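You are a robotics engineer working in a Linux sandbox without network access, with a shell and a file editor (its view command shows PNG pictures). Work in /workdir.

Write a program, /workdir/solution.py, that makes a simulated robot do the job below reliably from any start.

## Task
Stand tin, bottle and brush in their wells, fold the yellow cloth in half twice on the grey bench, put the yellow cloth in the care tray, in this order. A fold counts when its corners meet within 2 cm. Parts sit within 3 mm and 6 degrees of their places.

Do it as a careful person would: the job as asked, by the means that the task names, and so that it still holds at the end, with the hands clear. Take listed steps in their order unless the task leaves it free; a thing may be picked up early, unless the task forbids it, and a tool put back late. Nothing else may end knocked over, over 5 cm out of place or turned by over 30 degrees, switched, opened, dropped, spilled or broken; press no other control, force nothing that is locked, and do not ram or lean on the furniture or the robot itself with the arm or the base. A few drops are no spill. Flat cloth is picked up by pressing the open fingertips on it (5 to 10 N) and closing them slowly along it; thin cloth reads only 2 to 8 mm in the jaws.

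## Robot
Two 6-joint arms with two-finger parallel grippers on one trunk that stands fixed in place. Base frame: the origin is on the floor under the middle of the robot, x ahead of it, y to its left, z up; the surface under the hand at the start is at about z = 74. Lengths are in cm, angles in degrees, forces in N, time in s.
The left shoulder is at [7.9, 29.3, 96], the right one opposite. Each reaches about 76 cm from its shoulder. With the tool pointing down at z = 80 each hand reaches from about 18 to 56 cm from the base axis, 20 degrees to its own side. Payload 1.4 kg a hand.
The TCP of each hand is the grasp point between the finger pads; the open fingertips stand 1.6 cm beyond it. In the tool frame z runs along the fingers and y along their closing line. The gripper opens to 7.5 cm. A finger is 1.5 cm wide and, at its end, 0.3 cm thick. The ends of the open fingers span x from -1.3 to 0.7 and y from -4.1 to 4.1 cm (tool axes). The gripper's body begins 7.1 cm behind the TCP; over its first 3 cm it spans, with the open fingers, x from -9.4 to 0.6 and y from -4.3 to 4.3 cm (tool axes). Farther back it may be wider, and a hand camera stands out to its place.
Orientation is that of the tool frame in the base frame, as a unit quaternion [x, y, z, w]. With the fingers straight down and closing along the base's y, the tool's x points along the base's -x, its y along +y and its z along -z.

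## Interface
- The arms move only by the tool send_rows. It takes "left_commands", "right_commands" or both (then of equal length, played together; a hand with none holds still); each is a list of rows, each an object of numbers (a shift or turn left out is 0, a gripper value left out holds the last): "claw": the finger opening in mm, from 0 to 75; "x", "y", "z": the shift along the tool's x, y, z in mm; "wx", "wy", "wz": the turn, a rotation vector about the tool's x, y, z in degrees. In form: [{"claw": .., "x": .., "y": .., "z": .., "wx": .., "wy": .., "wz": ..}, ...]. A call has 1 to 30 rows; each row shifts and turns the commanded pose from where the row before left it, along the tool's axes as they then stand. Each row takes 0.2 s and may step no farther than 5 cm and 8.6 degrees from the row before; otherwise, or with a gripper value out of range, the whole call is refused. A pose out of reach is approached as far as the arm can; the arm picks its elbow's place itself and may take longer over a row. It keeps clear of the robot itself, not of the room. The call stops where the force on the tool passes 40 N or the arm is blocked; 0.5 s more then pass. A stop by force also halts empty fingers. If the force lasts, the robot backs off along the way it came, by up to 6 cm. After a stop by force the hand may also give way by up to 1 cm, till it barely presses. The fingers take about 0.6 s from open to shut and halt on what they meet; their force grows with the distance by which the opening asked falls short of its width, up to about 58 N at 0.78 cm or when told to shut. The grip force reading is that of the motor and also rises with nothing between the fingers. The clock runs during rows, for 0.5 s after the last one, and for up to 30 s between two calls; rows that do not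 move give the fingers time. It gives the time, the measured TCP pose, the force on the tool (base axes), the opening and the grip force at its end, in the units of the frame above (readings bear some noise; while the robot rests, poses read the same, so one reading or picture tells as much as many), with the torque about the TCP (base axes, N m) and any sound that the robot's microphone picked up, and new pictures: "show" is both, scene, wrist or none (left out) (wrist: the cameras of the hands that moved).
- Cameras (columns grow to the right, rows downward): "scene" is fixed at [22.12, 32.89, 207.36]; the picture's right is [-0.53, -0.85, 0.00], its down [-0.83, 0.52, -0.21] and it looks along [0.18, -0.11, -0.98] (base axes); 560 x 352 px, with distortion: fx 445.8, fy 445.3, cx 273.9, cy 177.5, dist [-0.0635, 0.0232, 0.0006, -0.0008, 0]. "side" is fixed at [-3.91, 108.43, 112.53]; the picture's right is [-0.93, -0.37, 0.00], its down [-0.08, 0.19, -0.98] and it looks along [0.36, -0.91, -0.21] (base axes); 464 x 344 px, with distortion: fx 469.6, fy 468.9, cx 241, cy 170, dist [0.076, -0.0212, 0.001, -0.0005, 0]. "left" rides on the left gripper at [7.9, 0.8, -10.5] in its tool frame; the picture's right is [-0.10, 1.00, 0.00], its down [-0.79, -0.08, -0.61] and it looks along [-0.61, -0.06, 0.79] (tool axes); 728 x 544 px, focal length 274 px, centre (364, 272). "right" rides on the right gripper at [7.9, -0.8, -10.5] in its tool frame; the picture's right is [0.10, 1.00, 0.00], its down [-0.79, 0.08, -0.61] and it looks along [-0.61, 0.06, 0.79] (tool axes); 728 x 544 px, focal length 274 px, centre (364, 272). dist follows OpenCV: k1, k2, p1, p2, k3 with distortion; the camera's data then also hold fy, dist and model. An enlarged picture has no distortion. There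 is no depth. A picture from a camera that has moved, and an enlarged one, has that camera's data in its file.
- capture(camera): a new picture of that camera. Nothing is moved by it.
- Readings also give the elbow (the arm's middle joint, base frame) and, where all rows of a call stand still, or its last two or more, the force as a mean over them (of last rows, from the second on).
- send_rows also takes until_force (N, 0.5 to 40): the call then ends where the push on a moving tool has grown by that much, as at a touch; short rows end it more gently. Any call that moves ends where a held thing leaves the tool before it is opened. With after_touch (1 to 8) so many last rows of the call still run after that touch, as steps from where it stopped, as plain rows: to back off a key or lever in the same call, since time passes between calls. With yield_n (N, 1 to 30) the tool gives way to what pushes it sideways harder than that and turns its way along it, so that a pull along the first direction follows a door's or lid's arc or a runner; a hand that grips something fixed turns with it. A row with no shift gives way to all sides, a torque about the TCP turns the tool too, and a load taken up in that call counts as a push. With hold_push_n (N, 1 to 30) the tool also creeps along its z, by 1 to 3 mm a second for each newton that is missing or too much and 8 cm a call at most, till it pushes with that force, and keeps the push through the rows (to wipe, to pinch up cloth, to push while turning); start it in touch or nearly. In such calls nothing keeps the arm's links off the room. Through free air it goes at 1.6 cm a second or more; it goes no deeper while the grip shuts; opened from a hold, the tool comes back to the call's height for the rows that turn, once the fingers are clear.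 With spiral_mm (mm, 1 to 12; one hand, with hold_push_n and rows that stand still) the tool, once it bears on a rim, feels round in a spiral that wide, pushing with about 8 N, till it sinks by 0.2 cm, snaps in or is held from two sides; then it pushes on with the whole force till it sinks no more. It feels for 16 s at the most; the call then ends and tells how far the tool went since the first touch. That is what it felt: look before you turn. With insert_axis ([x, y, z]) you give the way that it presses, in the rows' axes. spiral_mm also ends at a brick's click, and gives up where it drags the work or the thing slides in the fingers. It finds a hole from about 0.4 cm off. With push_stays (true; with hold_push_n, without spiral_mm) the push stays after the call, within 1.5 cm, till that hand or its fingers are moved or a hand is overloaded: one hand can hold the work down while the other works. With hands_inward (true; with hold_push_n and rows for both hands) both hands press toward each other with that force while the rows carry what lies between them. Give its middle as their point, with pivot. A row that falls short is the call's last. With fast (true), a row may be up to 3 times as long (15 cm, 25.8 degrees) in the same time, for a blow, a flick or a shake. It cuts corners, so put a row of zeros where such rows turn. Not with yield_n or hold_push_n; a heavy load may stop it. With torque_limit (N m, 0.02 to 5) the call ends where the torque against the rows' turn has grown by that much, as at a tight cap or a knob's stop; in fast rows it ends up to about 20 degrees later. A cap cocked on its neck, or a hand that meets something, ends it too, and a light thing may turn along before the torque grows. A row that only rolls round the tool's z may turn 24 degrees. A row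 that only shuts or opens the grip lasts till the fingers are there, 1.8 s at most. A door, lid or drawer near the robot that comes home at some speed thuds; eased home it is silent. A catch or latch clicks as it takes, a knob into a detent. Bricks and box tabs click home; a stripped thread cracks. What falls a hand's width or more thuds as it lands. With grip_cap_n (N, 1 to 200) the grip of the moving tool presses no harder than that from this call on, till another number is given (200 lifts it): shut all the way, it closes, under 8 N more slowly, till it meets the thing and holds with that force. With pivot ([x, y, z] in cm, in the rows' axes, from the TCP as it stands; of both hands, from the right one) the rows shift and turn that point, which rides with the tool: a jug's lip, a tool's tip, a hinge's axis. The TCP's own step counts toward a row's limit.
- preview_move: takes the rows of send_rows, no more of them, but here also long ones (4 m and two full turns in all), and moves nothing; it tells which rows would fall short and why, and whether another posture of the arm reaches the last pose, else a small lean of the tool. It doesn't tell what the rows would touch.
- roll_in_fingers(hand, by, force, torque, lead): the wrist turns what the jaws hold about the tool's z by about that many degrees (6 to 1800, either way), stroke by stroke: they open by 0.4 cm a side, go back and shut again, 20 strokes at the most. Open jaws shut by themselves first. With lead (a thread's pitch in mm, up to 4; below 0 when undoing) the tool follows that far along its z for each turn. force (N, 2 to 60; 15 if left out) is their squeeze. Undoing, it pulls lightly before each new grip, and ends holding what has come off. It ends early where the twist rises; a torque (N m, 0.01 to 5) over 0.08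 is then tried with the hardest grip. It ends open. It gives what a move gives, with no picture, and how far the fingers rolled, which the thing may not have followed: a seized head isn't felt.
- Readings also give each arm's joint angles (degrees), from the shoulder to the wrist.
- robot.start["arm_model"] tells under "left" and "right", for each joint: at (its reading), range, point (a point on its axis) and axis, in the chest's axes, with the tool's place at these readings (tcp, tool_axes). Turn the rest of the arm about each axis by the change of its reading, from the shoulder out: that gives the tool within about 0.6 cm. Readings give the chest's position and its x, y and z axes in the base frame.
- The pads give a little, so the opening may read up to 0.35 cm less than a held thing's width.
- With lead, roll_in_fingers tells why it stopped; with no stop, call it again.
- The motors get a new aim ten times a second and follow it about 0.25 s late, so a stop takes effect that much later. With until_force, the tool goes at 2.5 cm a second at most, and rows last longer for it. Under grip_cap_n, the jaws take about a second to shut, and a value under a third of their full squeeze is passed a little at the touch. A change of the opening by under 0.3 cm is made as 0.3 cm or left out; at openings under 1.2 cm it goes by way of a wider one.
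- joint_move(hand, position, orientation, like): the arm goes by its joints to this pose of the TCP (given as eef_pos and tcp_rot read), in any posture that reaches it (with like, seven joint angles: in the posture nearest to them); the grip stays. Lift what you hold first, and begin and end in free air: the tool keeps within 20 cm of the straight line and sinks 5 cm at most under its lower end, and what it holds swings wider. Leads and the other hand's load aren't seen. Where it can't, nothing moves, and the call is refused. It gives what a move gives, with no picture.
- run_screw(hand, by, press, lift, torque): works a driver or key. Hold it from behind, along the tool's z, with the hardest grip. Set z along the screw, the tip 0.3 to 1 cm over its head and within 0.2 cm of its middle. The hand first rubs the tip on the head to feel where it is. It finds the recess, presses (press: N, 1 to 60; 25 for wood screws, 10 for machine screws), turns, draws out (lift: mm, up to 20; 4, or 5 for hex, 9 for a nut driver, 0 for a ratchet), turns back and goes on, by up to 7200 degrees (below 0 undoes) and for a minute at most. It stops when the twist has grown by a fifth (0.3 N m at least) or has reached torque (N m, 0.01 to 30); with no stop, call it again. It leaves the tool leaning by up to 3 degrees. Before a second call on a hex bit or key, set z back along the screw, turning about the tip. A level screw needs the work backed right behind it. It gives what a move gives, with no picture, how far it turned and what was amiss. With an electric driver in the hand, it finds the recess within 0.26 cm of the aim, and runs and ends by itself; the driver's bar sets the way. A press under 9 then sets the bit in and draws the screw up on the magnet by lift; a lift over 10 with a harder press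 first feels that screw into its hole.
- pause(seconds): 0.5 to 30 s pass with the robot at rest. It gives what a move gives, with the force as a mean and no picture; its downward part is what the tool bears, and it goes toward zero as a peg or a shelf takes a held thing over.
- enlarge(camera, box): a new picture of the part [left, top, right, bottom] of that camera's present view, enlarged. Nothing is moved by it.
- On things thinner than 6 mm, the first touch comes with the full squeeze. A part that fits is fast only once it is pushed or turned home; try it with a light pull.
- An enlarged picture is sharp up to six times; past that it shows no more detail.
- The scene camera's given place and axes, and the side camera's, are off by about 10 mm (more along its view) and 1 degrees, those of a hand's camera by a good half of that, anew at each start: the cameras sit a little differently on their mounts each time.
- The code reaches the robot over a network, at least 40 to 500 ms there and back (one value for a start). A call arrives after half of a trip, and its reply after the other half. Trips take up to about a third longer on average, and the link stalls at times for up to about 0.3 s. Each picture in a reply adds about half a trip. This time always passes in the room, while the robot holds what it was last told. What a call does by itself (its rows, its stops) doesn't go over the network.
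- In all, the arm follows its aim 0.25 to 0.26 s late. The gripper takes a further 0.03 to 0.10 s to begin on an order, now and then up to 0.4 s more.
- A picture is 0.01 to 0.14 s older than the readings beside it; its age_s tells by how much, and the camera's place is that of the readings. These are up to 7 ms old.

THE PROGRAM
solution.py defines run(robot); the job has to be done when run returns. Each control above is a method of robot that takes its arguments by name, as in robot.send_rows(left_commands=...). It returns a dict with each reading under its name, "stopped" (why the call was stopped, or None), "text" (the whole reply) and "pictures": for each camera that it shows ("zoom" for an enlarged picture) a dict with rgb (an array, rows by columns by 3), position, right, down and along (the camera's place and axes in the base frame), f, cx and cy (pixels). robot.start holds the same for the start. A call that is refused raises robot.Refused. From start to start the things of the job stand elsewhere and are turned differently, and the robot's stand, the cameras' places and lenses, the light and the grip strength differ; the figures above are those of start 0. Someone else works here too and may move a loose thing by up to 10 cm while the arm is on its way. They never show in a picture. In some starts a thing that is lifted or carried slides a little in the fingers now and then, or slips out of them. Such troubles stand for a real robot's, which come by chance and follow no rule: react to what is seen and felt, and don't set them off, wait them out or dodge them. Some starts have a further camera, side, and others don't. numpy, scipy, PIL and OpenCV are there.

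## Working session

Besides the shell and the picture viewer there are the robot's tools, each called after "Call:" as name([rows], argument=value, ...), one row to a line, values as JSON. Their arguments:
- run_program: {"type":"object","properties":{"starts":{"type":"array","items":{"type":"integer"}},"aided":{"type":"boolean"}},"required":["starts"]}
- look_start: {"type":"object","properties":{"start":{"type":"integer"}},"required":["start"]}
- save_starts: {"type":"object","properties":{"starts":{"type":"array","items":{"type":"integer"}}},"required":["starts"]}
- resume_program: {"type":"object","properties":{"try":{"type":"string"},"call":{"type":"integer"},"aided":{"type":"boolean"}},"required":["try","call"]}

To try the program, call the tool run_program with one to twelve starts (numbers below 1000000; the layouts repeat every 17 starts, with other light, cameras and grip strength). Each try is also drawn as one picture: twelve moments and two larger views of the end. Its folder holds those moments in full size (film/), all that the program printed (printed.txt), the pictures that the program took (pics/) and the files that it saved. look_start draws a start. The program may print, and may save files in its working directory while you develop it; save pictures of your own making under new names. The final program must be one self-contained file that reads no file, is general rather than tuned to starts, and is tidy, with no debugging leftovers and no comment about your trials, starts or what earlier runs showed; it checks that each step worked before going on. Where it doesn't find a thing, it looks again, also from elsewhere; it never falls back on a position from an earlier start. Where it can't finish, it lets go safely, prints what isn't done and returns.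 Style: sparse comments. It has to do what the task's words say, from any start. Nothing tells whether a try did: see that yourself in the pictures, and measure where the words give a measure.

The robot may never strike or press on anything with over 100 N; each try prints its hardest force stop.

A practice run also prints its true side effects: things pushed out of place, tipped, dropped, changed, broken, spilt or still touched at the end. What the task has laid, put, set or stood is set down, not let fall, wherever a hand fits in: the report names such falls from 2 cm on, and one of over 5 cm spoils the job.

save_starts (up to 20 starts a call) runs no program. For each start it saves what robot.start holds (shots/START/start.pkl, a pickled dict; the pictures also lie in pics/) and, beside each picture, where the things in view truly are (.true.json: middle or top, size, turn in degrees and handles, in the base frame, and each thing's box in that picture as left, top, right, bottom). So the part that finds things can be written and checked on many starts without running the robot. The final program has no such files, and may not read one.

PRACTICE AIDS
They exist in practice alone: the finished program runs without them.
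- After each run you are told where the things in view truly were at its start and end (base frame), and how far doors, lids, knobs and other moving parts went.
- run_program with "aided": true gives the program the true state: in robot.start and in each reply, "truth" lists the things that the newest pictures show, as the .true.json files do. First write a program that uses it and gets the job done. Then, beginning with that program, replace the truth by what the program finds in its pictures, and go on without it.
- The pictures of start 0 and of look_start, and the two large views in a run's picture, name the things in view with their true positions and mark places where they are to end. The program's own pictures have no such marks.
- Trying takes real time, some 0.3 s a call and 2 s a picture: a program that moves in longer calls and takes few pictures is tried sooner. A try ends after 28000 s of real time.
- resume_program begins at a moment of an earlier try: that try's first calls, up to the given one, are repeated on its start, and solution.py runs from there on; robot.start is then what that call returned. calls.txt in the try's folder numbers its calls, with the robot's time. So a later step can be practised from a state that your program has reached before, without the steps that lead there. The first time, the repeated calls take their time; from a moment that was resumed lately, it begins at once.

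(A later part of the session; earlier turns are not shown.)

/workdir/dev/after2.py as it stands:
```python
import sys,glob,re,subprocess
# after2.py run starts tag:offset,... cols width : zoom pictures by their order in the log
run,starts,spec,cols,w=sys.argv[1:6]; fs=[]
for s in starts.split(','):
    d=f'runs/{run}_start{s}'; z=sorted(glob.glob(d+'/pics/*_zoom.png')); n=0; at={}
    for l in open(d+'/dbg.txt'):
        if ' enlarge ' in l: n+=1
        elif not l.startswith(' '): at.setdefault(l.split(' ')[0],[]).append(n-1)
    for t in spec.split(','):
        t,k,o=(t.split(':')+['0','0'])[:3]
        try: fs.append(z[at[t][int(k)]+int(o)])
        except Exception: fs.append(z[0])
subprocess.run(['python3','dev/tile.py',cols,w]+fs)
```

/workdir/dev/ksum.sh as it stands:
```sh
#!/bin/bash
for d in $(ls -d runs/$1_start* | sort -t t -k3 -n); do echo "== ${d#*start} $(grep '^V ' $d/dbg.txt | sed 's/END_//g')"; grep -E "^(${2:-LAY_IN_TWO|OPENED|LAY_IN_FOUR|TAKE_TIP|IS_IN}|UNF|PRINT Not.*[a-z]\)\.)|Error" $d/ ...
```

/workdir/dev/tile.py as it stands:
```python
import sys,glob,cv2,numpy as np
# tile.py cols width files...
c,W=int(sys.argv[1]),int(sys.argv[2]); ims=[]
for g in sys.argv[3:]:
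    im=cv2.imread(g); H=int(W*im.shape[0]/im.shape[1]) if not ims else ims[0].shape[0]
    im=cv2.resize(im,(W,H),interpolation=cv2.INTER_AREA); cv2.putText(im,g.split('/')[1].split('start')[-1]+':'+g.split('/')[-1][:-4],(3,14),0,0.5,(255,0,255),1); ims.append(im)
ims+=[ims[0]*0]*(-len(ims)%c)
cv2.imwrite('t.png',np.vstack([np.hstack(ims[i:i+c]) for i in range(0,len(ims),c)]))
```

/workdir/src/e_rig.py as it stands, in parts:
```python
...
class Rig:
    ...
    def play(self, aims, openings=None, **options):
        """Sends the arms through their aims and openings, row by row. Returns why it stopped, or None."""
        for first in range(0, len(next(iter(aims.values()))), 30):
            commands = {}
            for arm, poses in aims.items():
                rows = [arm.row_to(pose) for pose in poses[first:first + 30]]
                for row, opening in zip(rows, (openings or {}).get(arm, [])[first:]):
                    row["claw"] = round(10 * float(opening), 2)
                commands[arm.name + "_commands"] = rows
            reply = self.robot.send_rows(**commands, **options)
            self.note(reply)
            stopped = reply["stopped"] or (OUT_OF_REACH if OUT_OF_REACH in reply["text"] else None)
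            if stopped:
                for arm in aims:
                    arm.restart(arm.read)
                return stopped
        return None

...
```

```bash
cd /workdir && dev/ksum.sh 069 "TURN_STRIP|SHUT|WIPED|SMOOTHED|TAKE_TIP|IS_IN|SHORT" | cut -c1-110; python3 dev/after2.py 069 17,18,19,20,21,22,23,24,26,29,31,33 SMOOTHED 4 480
```

```text
== 17 V STROKES=(1.5,) IRON=4 TIP_DEPTH=4.5
TURN_STRIP L 0.6 -0.8 0.1 R 0.2 2.4 0.0 dir 21 30.0 18.2
SHUT 0.33 0.33 T -0.1 0.9 3.0 B -0.0 -0.7 -0.2 low T-B 0.2 -0.7 0.2
WIPED LT 0.2 -0.2 0.1 RT 1.1 0.2 0.5 RB -0.2 -2.7 2.3 max 3.7
SMOOTHED LT 0.2 -0.3 0.1 RT 1.1 -0.0 0.7 RB -0.7 -2.1 2.3 max 3.2
TIP 0.45 LT 0.2 0.2 0.1 RT -0.1 1.1 0.6 RB 1.9 -0.7 2.4 max 3.2
TRAY None LT 0.7 0.1 0.1 RT 0.7 0.2 0.6 RB 1.5 -1.2 2.3 max 3.0 at -7.9 12.2 1.5
== 18 V STROKES=(6.0, 1.5) IRON=4 TIP_DEPTH=4.5
TURN_STRIP L 0.4 -0.1 0.2 R 0.7 0.1 0.2 dir 15 32.4 11.5
SHUT 0.36 0.43 T -0.0 1.7 0.2 B 0.1 1.8 -0.2 low T-B 0.2 0.5 0.1
WIPED LT 0.0 0.8 0.1 RT -0.5 0.6 2.0 RB -2.5 0.1 2.1 max 3.3
SMOOTHED LT -0.1 0.8 0.1 RT -0.6 0.5 2.0 RB -2.6 0.1 2.1 max 3.3
SMOOTHED LT -0.1 0.8 0.1 RT -0.6 0.6 2.0 RB -2.7 0.3 2.1 max 3.4
TIP 0.4 LT -0.8 0.2 0.1 RT -0.7 -0.3 2.1 RB -0.9 -2.4 2.3 max 3.4
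TRAY None LT -0.2 0.4 0.1 RT 0.2 0.3 1.8 RB 0.1 -2.0 1.9 max 3.0 at -8.1 13.7 1.7
== 19 V STROKES=(3.3,) IRON=4 TIP_DEPTH=4.5
TURN_STRIP L 0.2 -0.2 0.1 R 0.7 0.5 0.1 dir 15 29.2 16.6
SHUT 0.35 0.71 T -0.2 0.6 3.0 B -0.0 1.6 0.4 low T-B 0.1 -0.2 0.1
WIPED LT 0.2 0.0 0.2 RT 0.2 0.0 0.4 RB -1.6 -0.4 2.2 max 2.7
SMOOTHED LT 0.3 0.1 0.2 RT 0.3 0.1 0.5 RB -1.6 -0.2 2.2 max 2.8
TIP 0.39 LT -0.0 0.2 0.2 RT -0.1 0.2 0.3 RB -0.9 -1.5 2.1 max 2.7
TRAY None LT 0.4 -0.1 0.2 RT 0.3 -0.4 0.3 RB -0.3 -1.9 2.1 max 2.8 at -5.5 15.7 1.3
== 20 V STROKES=(1.5,) IRON=9 TIP_DEPTH=4.5
TURN_STRIP L 0.3 -0.1 0.1 R 0.7 0.4 0.2 dir 16 35.8 11.4
SHUT 0.61 0.88 T -0.1 2.3 0.7 B -0.3 2.1 0.2 low T-B 0.2 -0.2 0.1
WIPED LT 0.0 0.8 0.0 RT -1.7 1.2 2.1 RB -2.5 0.8 2.0 max 3.3
SMOOTHED LT 0.1 0.9 0.1 RT -1.5 1.5 2.0 RB -2.5 1.1 1.9 max 3.3
PRINT Not done put the cloth in the tray the cloth was not seen lying as it should.
== 21 V STROKES=(6.0, 1.5) IRON=9 TIP_DEPTH=4.5
TURN_STRIP L 0.2 -0.1 0.2 R 0.6 0.3 0.1 dir 14 34.3 12.8
SHUT 0.39 0.67 T -0.1 1.6 0.4 B -0.0 1.3 -0.1 low T-B -0.2 0.7 0.0
WIPED LT -0.1 1.0 0.0 RT 0.4 0.5 1.8 RB -1.0 -0.3 2.3 max 2.8
SMOOTHED LT -0.1 1.0 0.0 RT 0.5 0.5 1.8 RB -1.1 -0.3 2.2 max 2.7
SMOOTHED LT -0.1 1.0 0.0 RT 0.5 0.5 1.8 RB -1.2 -0.1 2.2 max 2.7
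TIP 0.39 LT -0.9 0.5 0.0 RT -0.1 0.7 1.8 RB -0.5 -1.2 2.2 max 2.8
TRAY None LT -0.6 0.4 0.1 RT 0.6 0.4 1.8 RB -0.0 -1.9 2.2 max 3.2 at -4.8 16.1 1.7
== 22 V STROKES=(3.3,) IRON=9 TIP_DEPTH=4.5
TURN_STRIP L 0.4 -0.2 0.2 R 0.8 0.2 0.2 dir 14 35.8 10.7
SHUT 0.35 0.61 T -0.1 1.3 3.1 B 0.1 1.6 0.2 low T-B -0.0 0.6 0.1
WIPED LT -0.2 1.0 0.0 RT -0.7 1.5 0.6 RB -2.8 0.6 2.0 max 3.5
SMOOTHED LT -0.2 1.0 0.1 RT -0.7 1.6 0.7 RB -2.5 0.9 1.9 max 3.3
TIP 0.29 LT -1.0 0.1 0.1 RT -1.7 -0.2 0.7 RB -1.6 -2.2 2.0 max 3.4
TRAY None LT -0.5 0.1 0.1 RT -0.8 -0.5 0.8 RB -0.5 -2.6 1.8 max 3.2 at -9.0 12.0 1.4
== 23 V STROKES=(1.5,) IRON=4 TIP_DEPTH=3.8
TURN_STRIP L -0.1 -0.1 0.2 R 0.4 -0.0 0.2 dir 15 29.3 23.2
SHUT 0.39 0.83 T -0.1 1.5 0.4 B -0.1 1.6 -0.1 low T-B -0.1 -0.1 0.2
WIPED LT -0.2 0.1 0.1 RT -0.6 -0.3 1.9 RB -1.5 -0.3 2.0 max 2.5
SMOOTHED LT -0.2 0.1 0.1 RT -0.6 -0.2 1.8 RB -1.6 0.1 2.0 max 2.6
TIP 0.36 LT -0.2 -0.1 0.2 RT -0.0 -0.6 1.8 RB -0.7 -1.6 2.0 max 2.7
TRAY None LT -0.0 -0.5 0.2 RT 0.3 -1.0 1.6 RB -0.3 -1.9 1.8 max 2.6 at -9.2 11.0 1.6
== 24 V STROKES=(6.0, 1.5) IRON=4 TIP_DEPTH=3.8
TURN_STRIP L 0.4 -0.7 0.3 R 0.7 0.2 0.2 dir 17 32.0 11.5
SHUT 0.35 0.42 T 0.3 0.2 2.6 B 0.4 1.6 -0.1 low T-B 0.1 -0.8 0.3
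WIPED LT 0.3 -0.6 0.2 RT 0.6 0.1 1.0 RB -0.8 -0.0 2.0 max 2.2
SMOOTHED LT 0.4 -0.6 0.2 RT 0.7 0.0 1.0 RB -0.9 0.2 2.0 max 2.4
SMOOTHED LT 0.3 -0.6 0.2 RT 0.7 0.0 1.0 RB -1.1 0.4 2.0 max 2.5
TIP 0.25 LT 0.6 0.2 0.2 RT 0.1 0.7 1.0 RB -0.6 -0.9 1.9 max 2.4
TRAY None LT 1.0 0.3 0.2 RT 0.8 0.0 0.9 RB 0.0 -1.2 1.7 max 2.3 at -8.8 12.9 1.4
== 26 V STROKES=(3.3,) IRON=4 TIP_DEPTH=3.8
TURN_STRIP L 0.3 -0.0 0.1 R 0.6 0.7 0.0 dir 15 29.0 10.4
SHUT 0.82 0.59 T -0.5 2.0 2.9 B -0.6 1.6 0.3 low T-B 0.3 0.0 0.1
WIPED LT 0.2 0.4 0.1 RT 0.8 1.0 0.5 RB -0.4 -0.6 1.9 max 2.4
SMOOTHED LT 0.3 0.4 0.1 RT 0.8 1.0 0.6 RB -0.4 -0.5 1.9 max 2.3
TIP 0.46 LT -0.2 0.4 0.1 RT -0.4 1.1 0.7 RB 0.3 -1.0 1.9 max 2.5
TRAY None LT -0.2 0.6 0.2 RT 0.1 0.9 0.9 RB 0.7 -1.4 1.8 max 2.7 at -7.6 14.0 1.4
== 29 V STROKES=(1.5,) IRON=9 TIP_DEPTH=3.8
TURN_STRIP L 0.2 0.0 0.1 R 0.6 0.2 0.2 dir 15 28.4 13.0
SHUT 0.77 0.74 T -0.3 1.9 0.6 B -0.5 1.7 0.1 low T-B 0.1 -0.1 0.1
WIPED LT -0.0 0.1 0.1 RT -1.2 -0.1 2.1 RB -1.9 -0.3 2.3 max 3.0
SMOOTHED LT 0.1 0.2 0.1 RT -1.1 -0.0 2.1 RB -2.0 0.1 2.2 max 3.0
TIP 0.35 LT -0.1 0.1 0.1 RT -0.2 -1.1 2.1 RB -0.7 -2.1 2.2 max 3.1
TRAY None LT -0.1 0.1 0.2 RT 0.2 -0.6 1.6 RB -0.3 -2.2 1.6 max 2.7 at -7.3 13.3 1.5
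== 31 V STROKES=(6.0, 1.5) IRON=9 TIP_DEPTH=3.8
TURN_STRIP L -0.2 0.6 0.0 R 0.4 -0.0 0.2 dir 14 28.9 16.8
SHUT 0.86 0.32 T -0.4 1.3 1.4 B -0.3 1.3 0.2 low T-B -0.0 0.6 0.0
WIPED LT -0.4 0.8 0.0 RT -0.9 0.1 2.2 RB -1.9 -0.2 2.0 max 2.8
SMOOTHED LT -0.3 0.7 0.0 RT -0.9 0.1 2.1 RB -2.0 -0.2 1.9 max 2.8
SMOOTHED LT -0.3 0.8 0.0 RT -0.9 0.1 2.1 RB -2.1 0.0 1.9 max 2.8
TIP 0.36 LT -0.8 -0.1 0.0 RT -0.3 -0.7 2.0 RB -0.5 -2.2 1.9 max 2.9
TRAY None LT -0.6 0.3 0.1 RT 0.1 -0.2 1.7 RB -0.4 -1.9 1.9 max 2.8 at -7.7 13.6 1.6
== 33 V STROKES=(3.3,) IRON=9 TIP_DEPTH=3.8
TURN_STRIP L 0.7 0.0 0.2 R 1.0 0.8 0.0 dir 16 33.1 10.1
SHUT 0.4 0.64 T 0.4 0.9 2.9 B 0.2 1.5 0.1 low T-B 0.7 -0.2 0.2
WIPED LT 0.7 0.5 0.2 RT 0.8 0.6 0.4 RB -1.0 -0.1 1.9 max 2.5
SMOOTHED LT 0.6 0.5 0.2 RT 0.8 0.7 0.4 RB -0.9 -0.0 2.0 max 2.4
TIP 0.36 LT -0.0 0.8 0.2 RT -0.2 0.9 0.5 RB -0.5 -0.8 2.1 max 2.5
TRAY None LT -0.1 0.7 0.2 RT 0.1 0.1 0.6 RB 0.0 -0.8 1.6 max 2.1 at -8.3 11.9 1.3
```

View /workdir/t.png

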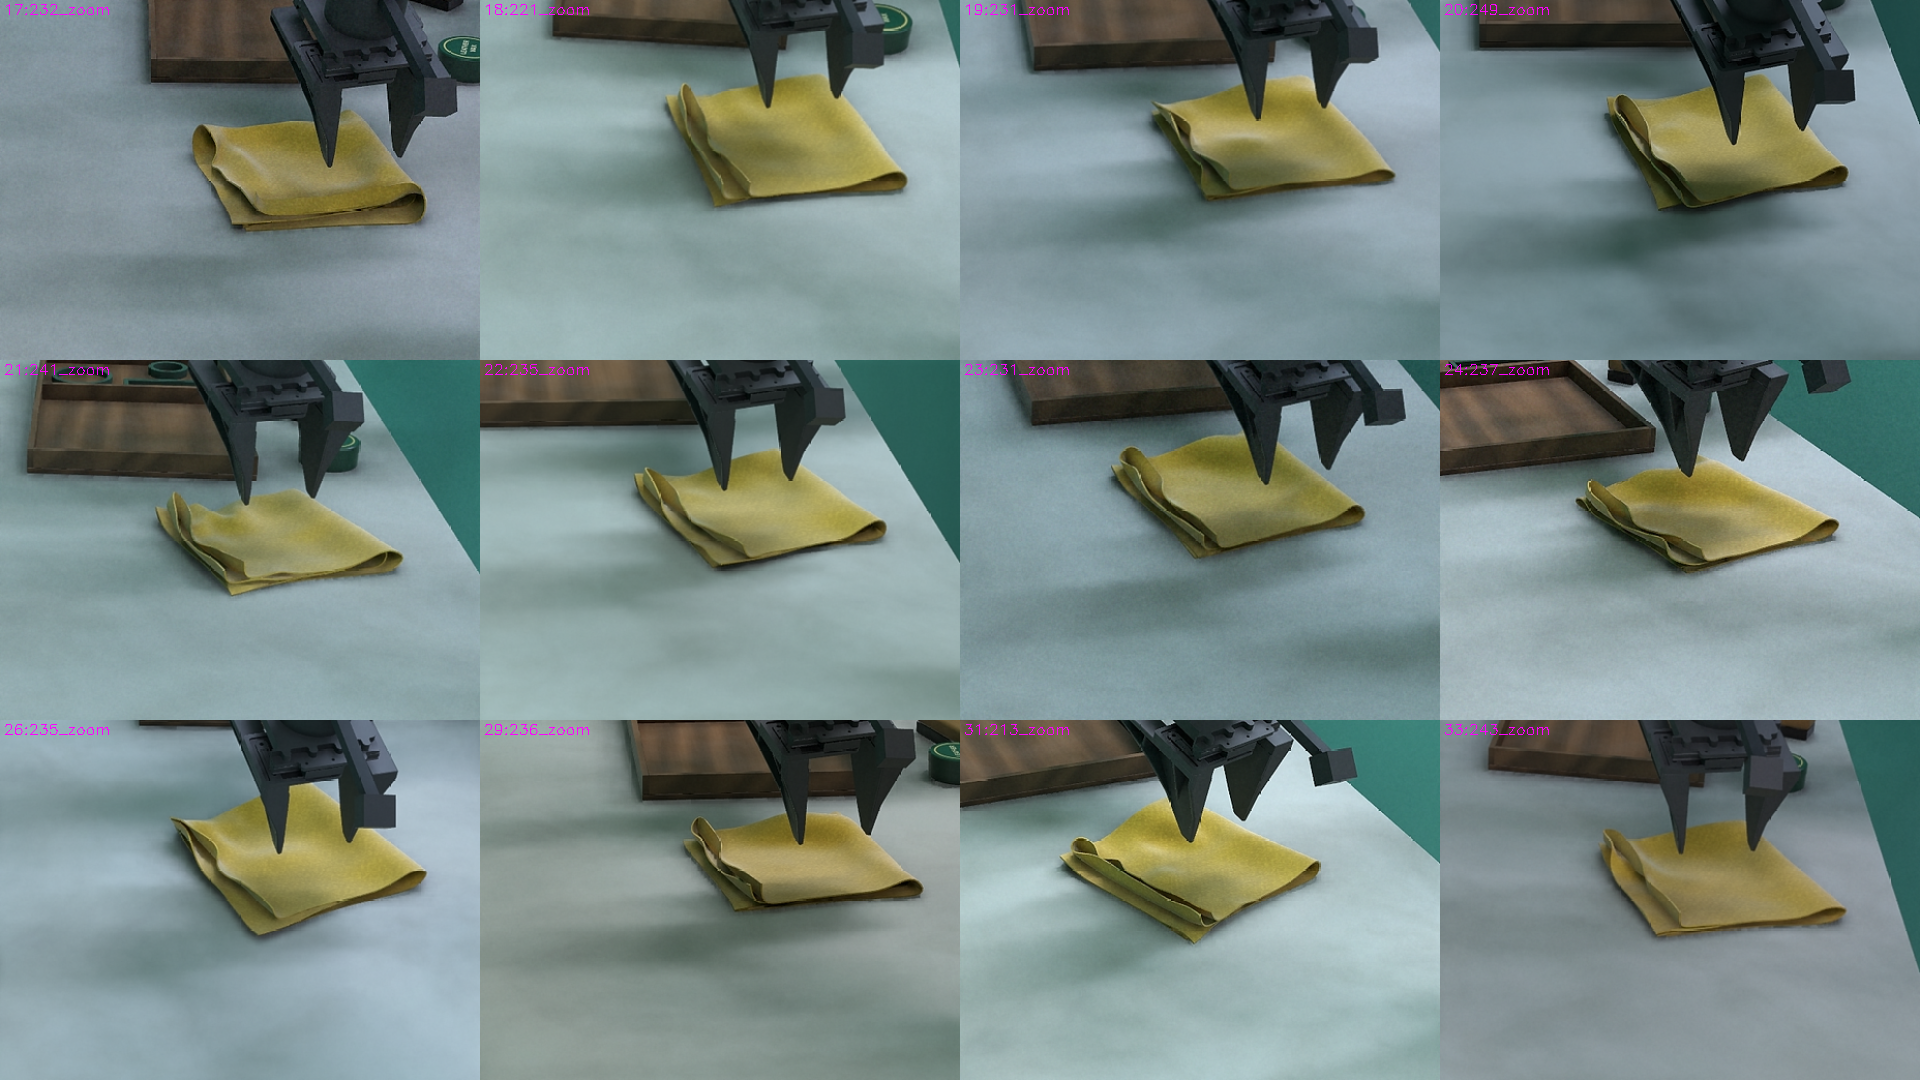

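```bash
cd /workdir && awk '/^STOP/{f=1} f' runs/069_start18/dbg.txt | awk '/^FOLD_AGAIN/{exit} {print}' | grep -v "enlarge\|capture" | sed -E 's/[][(),{}:]//g; s/real=[0-9.]+//; s/T=[-0-9. ]+w/w/g; s/_commands//g; s/send_rows//' | cut -c1-120 | head -42; for s in 17 18 19 20 21 22 23 24 26 29 31 33; do echo $s $(grep -E "^(LAID|CLOTH_CORNER)" runs/069_start$s/dbg.txt | tail -2 | sed -E 's/[][(),{}:]//g' | tr -d "'"); done; tail -5 runs/069_start20/dbg.txt | cut -c1-200
```

```text
STOP 'LT' -0.2 0.4 0.1 'RT' -11.5 -5.0 7.6 'RB' -11.5 -4.8 7.2 'max 14.7'
CLOTH_CORNER 0 -0.2 -0.0 0.2 3 -0.4 0.4 0.1
  #167  t=237.4  'left' 11 'right' 11 l p=42.72 12.66 80.77 F=-3.5 0.0 1.0 w=0.36 g=51 r p=45.14 1.44 80.81 F=-5.8 -2.6 
STOP 'LT' 0.0 0.5 0.1 'RT' -5.7 -1.9 5.4 'RB' -5.8 -1.8 5.0 'max 8.1'
CLOTH_CORNER 0 -0.2 0.1 0.2 3 -0.2 0.6 0.1
  #170  t=240.6  'left' 9 'right' 9 l p=46.21 13.97 77.31 F=-4.0 -0.4 0.4 w=0.36 g=51 r p=48.39 2.81 77.3 F=-4.4 -1.4 1.
  #171  t=242.0  'left' 3 'right' 3 l p=46.24 13.97 77.32 F=-3.1 0.9 0.9 w=0.36 g=51 r p=48.69 2.95 76.93 F=-6.2 -2.9 1.
  #172  t=243.3  'right' 3 r p=48.55 2.81 77.01 F=1.6 1.1 -0.2 w=0.40 g=51 
LAID 'LT' 0.1 0.6 0.0 'RT' -3.2 -0.9 2.0 'RB' -3.3 -0.8 1.5 'max 4.1'
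  #174  t=245.5  'left' 3 'right' 3 l p=46.21 14.01 77.32 F=-2.0 0.0 1.1 w=1.76 g=0 r p=47.89 2.41 76.33 F=0.6 0.4 -0.4 
  #175  t=247.9  'left' 8 'right' 8 l p=46.94 14.47 77.15 F=3.7 -0.6 -1.5 w=3.46 g=0 r p=49.39 3.03 76.58 F=-0.1 -0.1 -0
  #176  t=251.9  'left' 16 'right' 16 l p=50.26 15.17 80.89 F=0.1 -0.2 -1.6 w=3.46 g=0 r p=52.52 4.35 80.63 F=6.4 4.3 -0
WIPED 'LT' 0.0 0.8 0.1 'RT' -0.5 0.6 2.0 'RB' -2.5 0.1 2.1 'max 3.3'
  #178  t=253.8  'right' 4 r p=47.54 -5.88 84.32 F=4.0 0.9 -1.3 w=3.53 g=0 
  #179  t=255.7  'left' 6 l p=45.04 9.26 79.45 F=-4.0 1.1 -0.1 w=0.00 g=39 
  #180  t=257.2  'left' 4 l p=44.97 9.34 77.02 F=1.2 -0.3 0.8 w=0.00 g=39 
  #181  t=258.6  'left' 3 l p=44.97 9.42 76.81 F=-3.9 1.0 0.4 w=0.00 g=38 
  #182  t=259.9  'left' 3 l p=45.31 9.32 77.02 F=-1.9 0.3 0.5 w=0.00 g=39 
  #183  t=261.6  'left' 5 l p=45.27 9.33 76.14 F=-0.3 -0.8 2.4 w=0.00 g=40 
  #184  t=263.0  'left' 3 l p=45.27 9.33 76.12 F=0.7 -0.4 1.3 w=0.00 g=39 
  #185  t=264.3  'left' 3 l p=45.27 9.33 76.09 F=0.1 -0.1 3.0 w=0.00 g=40 
  #186  t=267.4  'left' 12 l p=47.58 9.71 76.12 F=-3.4 0.5 3.9 w=5.29 g=0 
  #187  t=270.2  'left' 10 l p=47.28 9.72 80.62 F=-0.7 0.1 -1.7 w=5.29 g=0 
SMOOTHED 'LT' -0.1 0.8 0.1 'RT' -0.6 0.5 2.0 'RB' -2.6 0.1 2.1 'max 3.3'
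  #189  t=272.2  'left' 5 l p=43.74 13.62 79.13 F=2.1 -0.4 -1.2 w=0.00 g=38 
  #190  t=273.8  'left' 4 l p=43.76 13.57 77.07 F=-0.1 -0.1 0.5 w=0.00 g=38 
  #191  t=275.1  'left' 3 l p=43.77 13.66 77.05 F=-3.6 0.1 0.9 w=0.00 g=37 
  #192  t=276.4  'left' 3 l p=44.07 13.72 77.03 F=-3.2 -0.2 0.9 w=0.00 g=37 
  #193  t=278.1  'left' 5 l p=44.16 13.58 76.21 F=-0.2 0.4 3.2 w=0.00 g=38 
  #194  t=281.3  'left' 12 l p=46.13 14.3 76.19 F=-4.5 1.0 3.2 w=5.33 g=0 
  #195  t=284.0  'left' 10 l p=45.91 14.39 80.83 F=-0.5 -0.9 -1.9 w=5.33 g=0 
SMOOTHED 'LT' -0.1 0.8 0.1 'RT' -0.6 0.6 2.0 'RB' -2.7 0.3 2.1 'max 3.4'
  #197 joint_move t=285.9  'hand' 'right' r p=28.91 -42.96 95.97 F=1.5 -1.6 1.1 w=3.53 g=0 
  #198  t=287.0  'right' 2 r p=28.79 -42.91 95.95 F=0.7 -0.8 -0.1 w=3.53 g=0 
  #199  t=288.8  'left' 5 l p=45.63 14.47 84.37 F=-0.9 1.1 -1.4 w=5.33 g=0 
  #200 joint_move t=290.3  'hand' 'left' l p=40.77 6.33 90.06 F=-3.4 3.3 -0.6 w=5.33 g=0 
  #201  t=291.4  'left' 2 l p=40.58 6.37 90.07 F=-4.7 3.6 -1.8 w=5.33 g=0 
  #202  t=293.1  'left' 4 l p=40.59 6.38 90.07 F=-4.0 2.4 -0.2 w=0.00 g=39 
SEE_SHEET 15.1 15.5
STATE four call 203 clock 293.1 at 40.59  6.38 90.07
TOP 'LT' -0.1 0.8 0.1 'RT' -0.6 0.6 2.0 'RB' -2.7 0.3 2.1 'max 3.4'
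17 CLOTH_CORNER 3 -0.2 0.2 0.1 0 -0.6 0.7 0.2 LAID LT 0.3 -0.3 0.1 RT -2.5 -1.7 4.7 RB -3.1 -3.3 1.6 max 5.6
18 CLOTH_CORNER 0 -0.2 0.1 0.2 3 -0.2 0.6 0.1 LAID LT 0.1 0.6 0.0 RT -3.2 -0.9 2.0 RB -3.3 -0.8 1.5 max 4.1
19 CLOTH_CORNER 3 -0.4 0.3 0.1 0 -0.7 0.5 0.2 LAID LT 0.3 -0.1 0.1 RT -2.5 -1.9 4.3 RB -3.5 -1.0 1.9 max 5.4
20 CLOTH_CORNER 0 -0.2 0.1 0.1 3 -0.1 0.7 0.1 LAID LT 0.2 0.6 0.0 RT -3.9 0.1 2.4 RB -4.0 -0.3 1.6 max 4.8
21 CLOTH_CORNER 0 -0.2 0.3 0.1 3 -0.3 1.1 0.1 LAID LT -0.1 0.8 0.0 RT -2.6 -0.7 2.4 RB -2.6 -1.1 1.8 max 3.8
22 CLOTH_CORNER 0 -0.2 0.1 0.1 3 -0.4 1.0 0.1 LAID LT -0.0 0.9 0.0 RT -3.3 -0.3 4.8 RB -4.3 -0.0 2.1 max 5.9
23 CLOTH_CORNER 0 -0.3 0.2 0.3 3 -0.4 0.1 0.1 LAID LT -0.1 0.0 0.5 RT -3.3 -1.4 2.2 RB -3.4 -1.2 1.7 max 4.2
24 CLOTH_CORNER 3 -0.5 0.2 0.1 0 -0.8 0.9 0.4 LAID LT 0.3 -0.6 0.1 RT -2.0 -2.1 4.2 RB -3.3 -0.8 1.8 max 5.1
26 CLOTH_CORNER 0 -0.1 0.1 0.2 3 0.3 0.2 0.1 LAID LT 0.4 0.2 0.2 RT -1.9 -0.9 4.6 RB -2.9 -1.5 1.0 max 5.1
29 CLOTH_CORNER 3 -0.0 0.1 0.1 0 -0.1 0.1 0.3 LAID LT 0.2 0.0 0.2 RT -3.6 -0.9 2.2 RB -3.8 -1.1 1.5 max 4.4
31 CLOTH_CORNER 0 -0.2 0.2 0.1 3 -0.4 0.7 0.1 LAID LT -0.2 0.7 0.0 RT -3.2 -0.8 3.2 RB -3.3 -0.9 1.4 max 4.6
33 CLOTH_CORNER 3 0.2 0.5 0.1 0 -0.6 0.3 0.3 LAID LT 0.7 0.2 0.1 RT -2.0 -1.7 4.5 RB -2.9 -1.5 2.1 max 5.5
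PRINT Not done: put the cloth in the tray (the cloth was not seen lying as it should).
  #257 joint_move t=371.8 real=1.8 {'hand': 'right'} r p=[25.63, -43.16, 95.89] F=[2.3, -1.3, 0.9] T=[-0.03, 0.05, -0.01] w=0.00 g=40 
  #258 send_rows t=372.9 real=1.0 {'right_commands': 2} r p=[25.77, -43.2, 95.87] F=[1.4, -1.1, 1.6] T=[0.02, 0.04, 0.0] w=0.00 g=41 
  #259 enlarge t=372.9 real=1.0 {'camera': 'scene', 'box': [135, 155, 312, 266]} 
END ([('tin', [-26.1, 19.2, -0.6], 0), ('bottle', [-10.9, 2.1, -0.6], 0), ('brush', [-14.4, 3.0, -0.6], 0, -36)], 'tray', [0.0, 0.0]) ('LT', [-0.7, 0.3, 0.1], 'RT', [-1.8, -1.0, 1.9], 'RB', [-1.7, -2.
```

```bash
cd /workdir; wc -l src/*.py dev/*.py; cat dev/build.sh; ls; nproc
```

```text
   103 src/a_geometry.py
   161 src/b_pictures.py
    73 src/c_tray.py
   205 src/d_arm.py
   207 src/e_rig.py
   120 src/f_parts.py
   265 src/g_handling.py
    87 src/h_cloth.py
   495 src/i_folding.py
    56 src/j_job.py
    18 dev/after.py
    13 dev/after2.py
   103 dev/base.py
    53 dev/c1.py
    51 dev/c2.py
     5 dev/cat.py
   111 dev/cl0.py
   139 dev/cl1.py
   101 dev/cl2.py
   173 dev/cl3.py
    83 dev/cl4.py
    93 dev/cl5.py
   108 dev/cl6.py
    79 dev/cl7.py
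    64 dev/cl8.py
    78 dev/dbg.py
    83 dev/fit0.py
    31 dev/k1.py
    10 dev/k2.py
     3 dev/k3.py
    19 dev/k4.py
     4 dev/last.py
    23 dev/ld.py
    19 dev/ld2.py
    84 dev/lib0.py
    13 dev/mont.py
     2 dev/nop.py
    52 dev/p1.py
    42 dev/p2.py
    16 dev/pick.py
    21 dev/pnp0.py
     7 dev/r0.py
    26 dev/r1.py
    25 dev/r2.py
     4 dev/r3.py
    20 dev/r4.py
     6 dev/r5.py
     3 dev/states.py
     6 dev/t1.py
    20 dev/t10.py
    43 dev/t11.py
    21 dev/t12.py
    13 dev/t13.py
    18 dev/t14.py
    10 dev/t15.py
    16 dev/t16.py
    14 dev/t17.py
    14 dev/t18.py
     9 dev/t19.py
    12 dev/t2.py
    47 dev/t20.py
    14 dev/t21.py
    12 dev/t22.py
    10 dev/t23.py
    13 dev/t24.py
     9 dev/t25.py
    16 dev/t3.py
    21 dev/t4.py
    26 dev/t5.py
    33 dev/t6.py
    11 dev/t7.py
     8 dev/t8.py
    37 dev/t9.py
    11 dev/t_inner.py
    21 dev/t_steer.py
     8 dev/tile.py
    14 dev/v1.py
    16 dev/v2.py
    39 dev/v3.py
    20 dev/v4.py
    22 dev/v5.py
    20 dev/v6.py
    15 dev/v7.py
    28 dev/v8.py
     9 dev/v9.py
   121 dev/w1.py
    21 dev/x1.py
     9 dev/x10.py
    25 dev/x11.py
     8 dev/x12.py
     8 dev/x13.py
    10 dev/x14.py
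     9 dev/x15.py
    15 dev/x16.py
    30 dev/x2.py
    62 dev/x3.py
    12 dev/x4.py
    14 dev/x5.py
    12 dev/x6.py
    20 dev/x7.py
    10 dev/x8.py
    18 dev/x9.py
     7 dev/y1.py
     6 dev/y2.py
    46 dev/y3.py
   124 dev/y4.py
  4820 total
#!/bin/bash
# usage: build.sh [extra dev file]
cd /workdir; cat src/*.py > solution.py
for f in "$@"; do cat $f >> solution.py; done
__pycache__
bak
dev
insp.py
m_left0.png
m_left1.png
m_right0.png
m_right1.png
m_scene0.png
m_scene1.png
pics
runs
shots
solution.py
src
start0
t.png
t1.png
t2.png
t3.png
2
```

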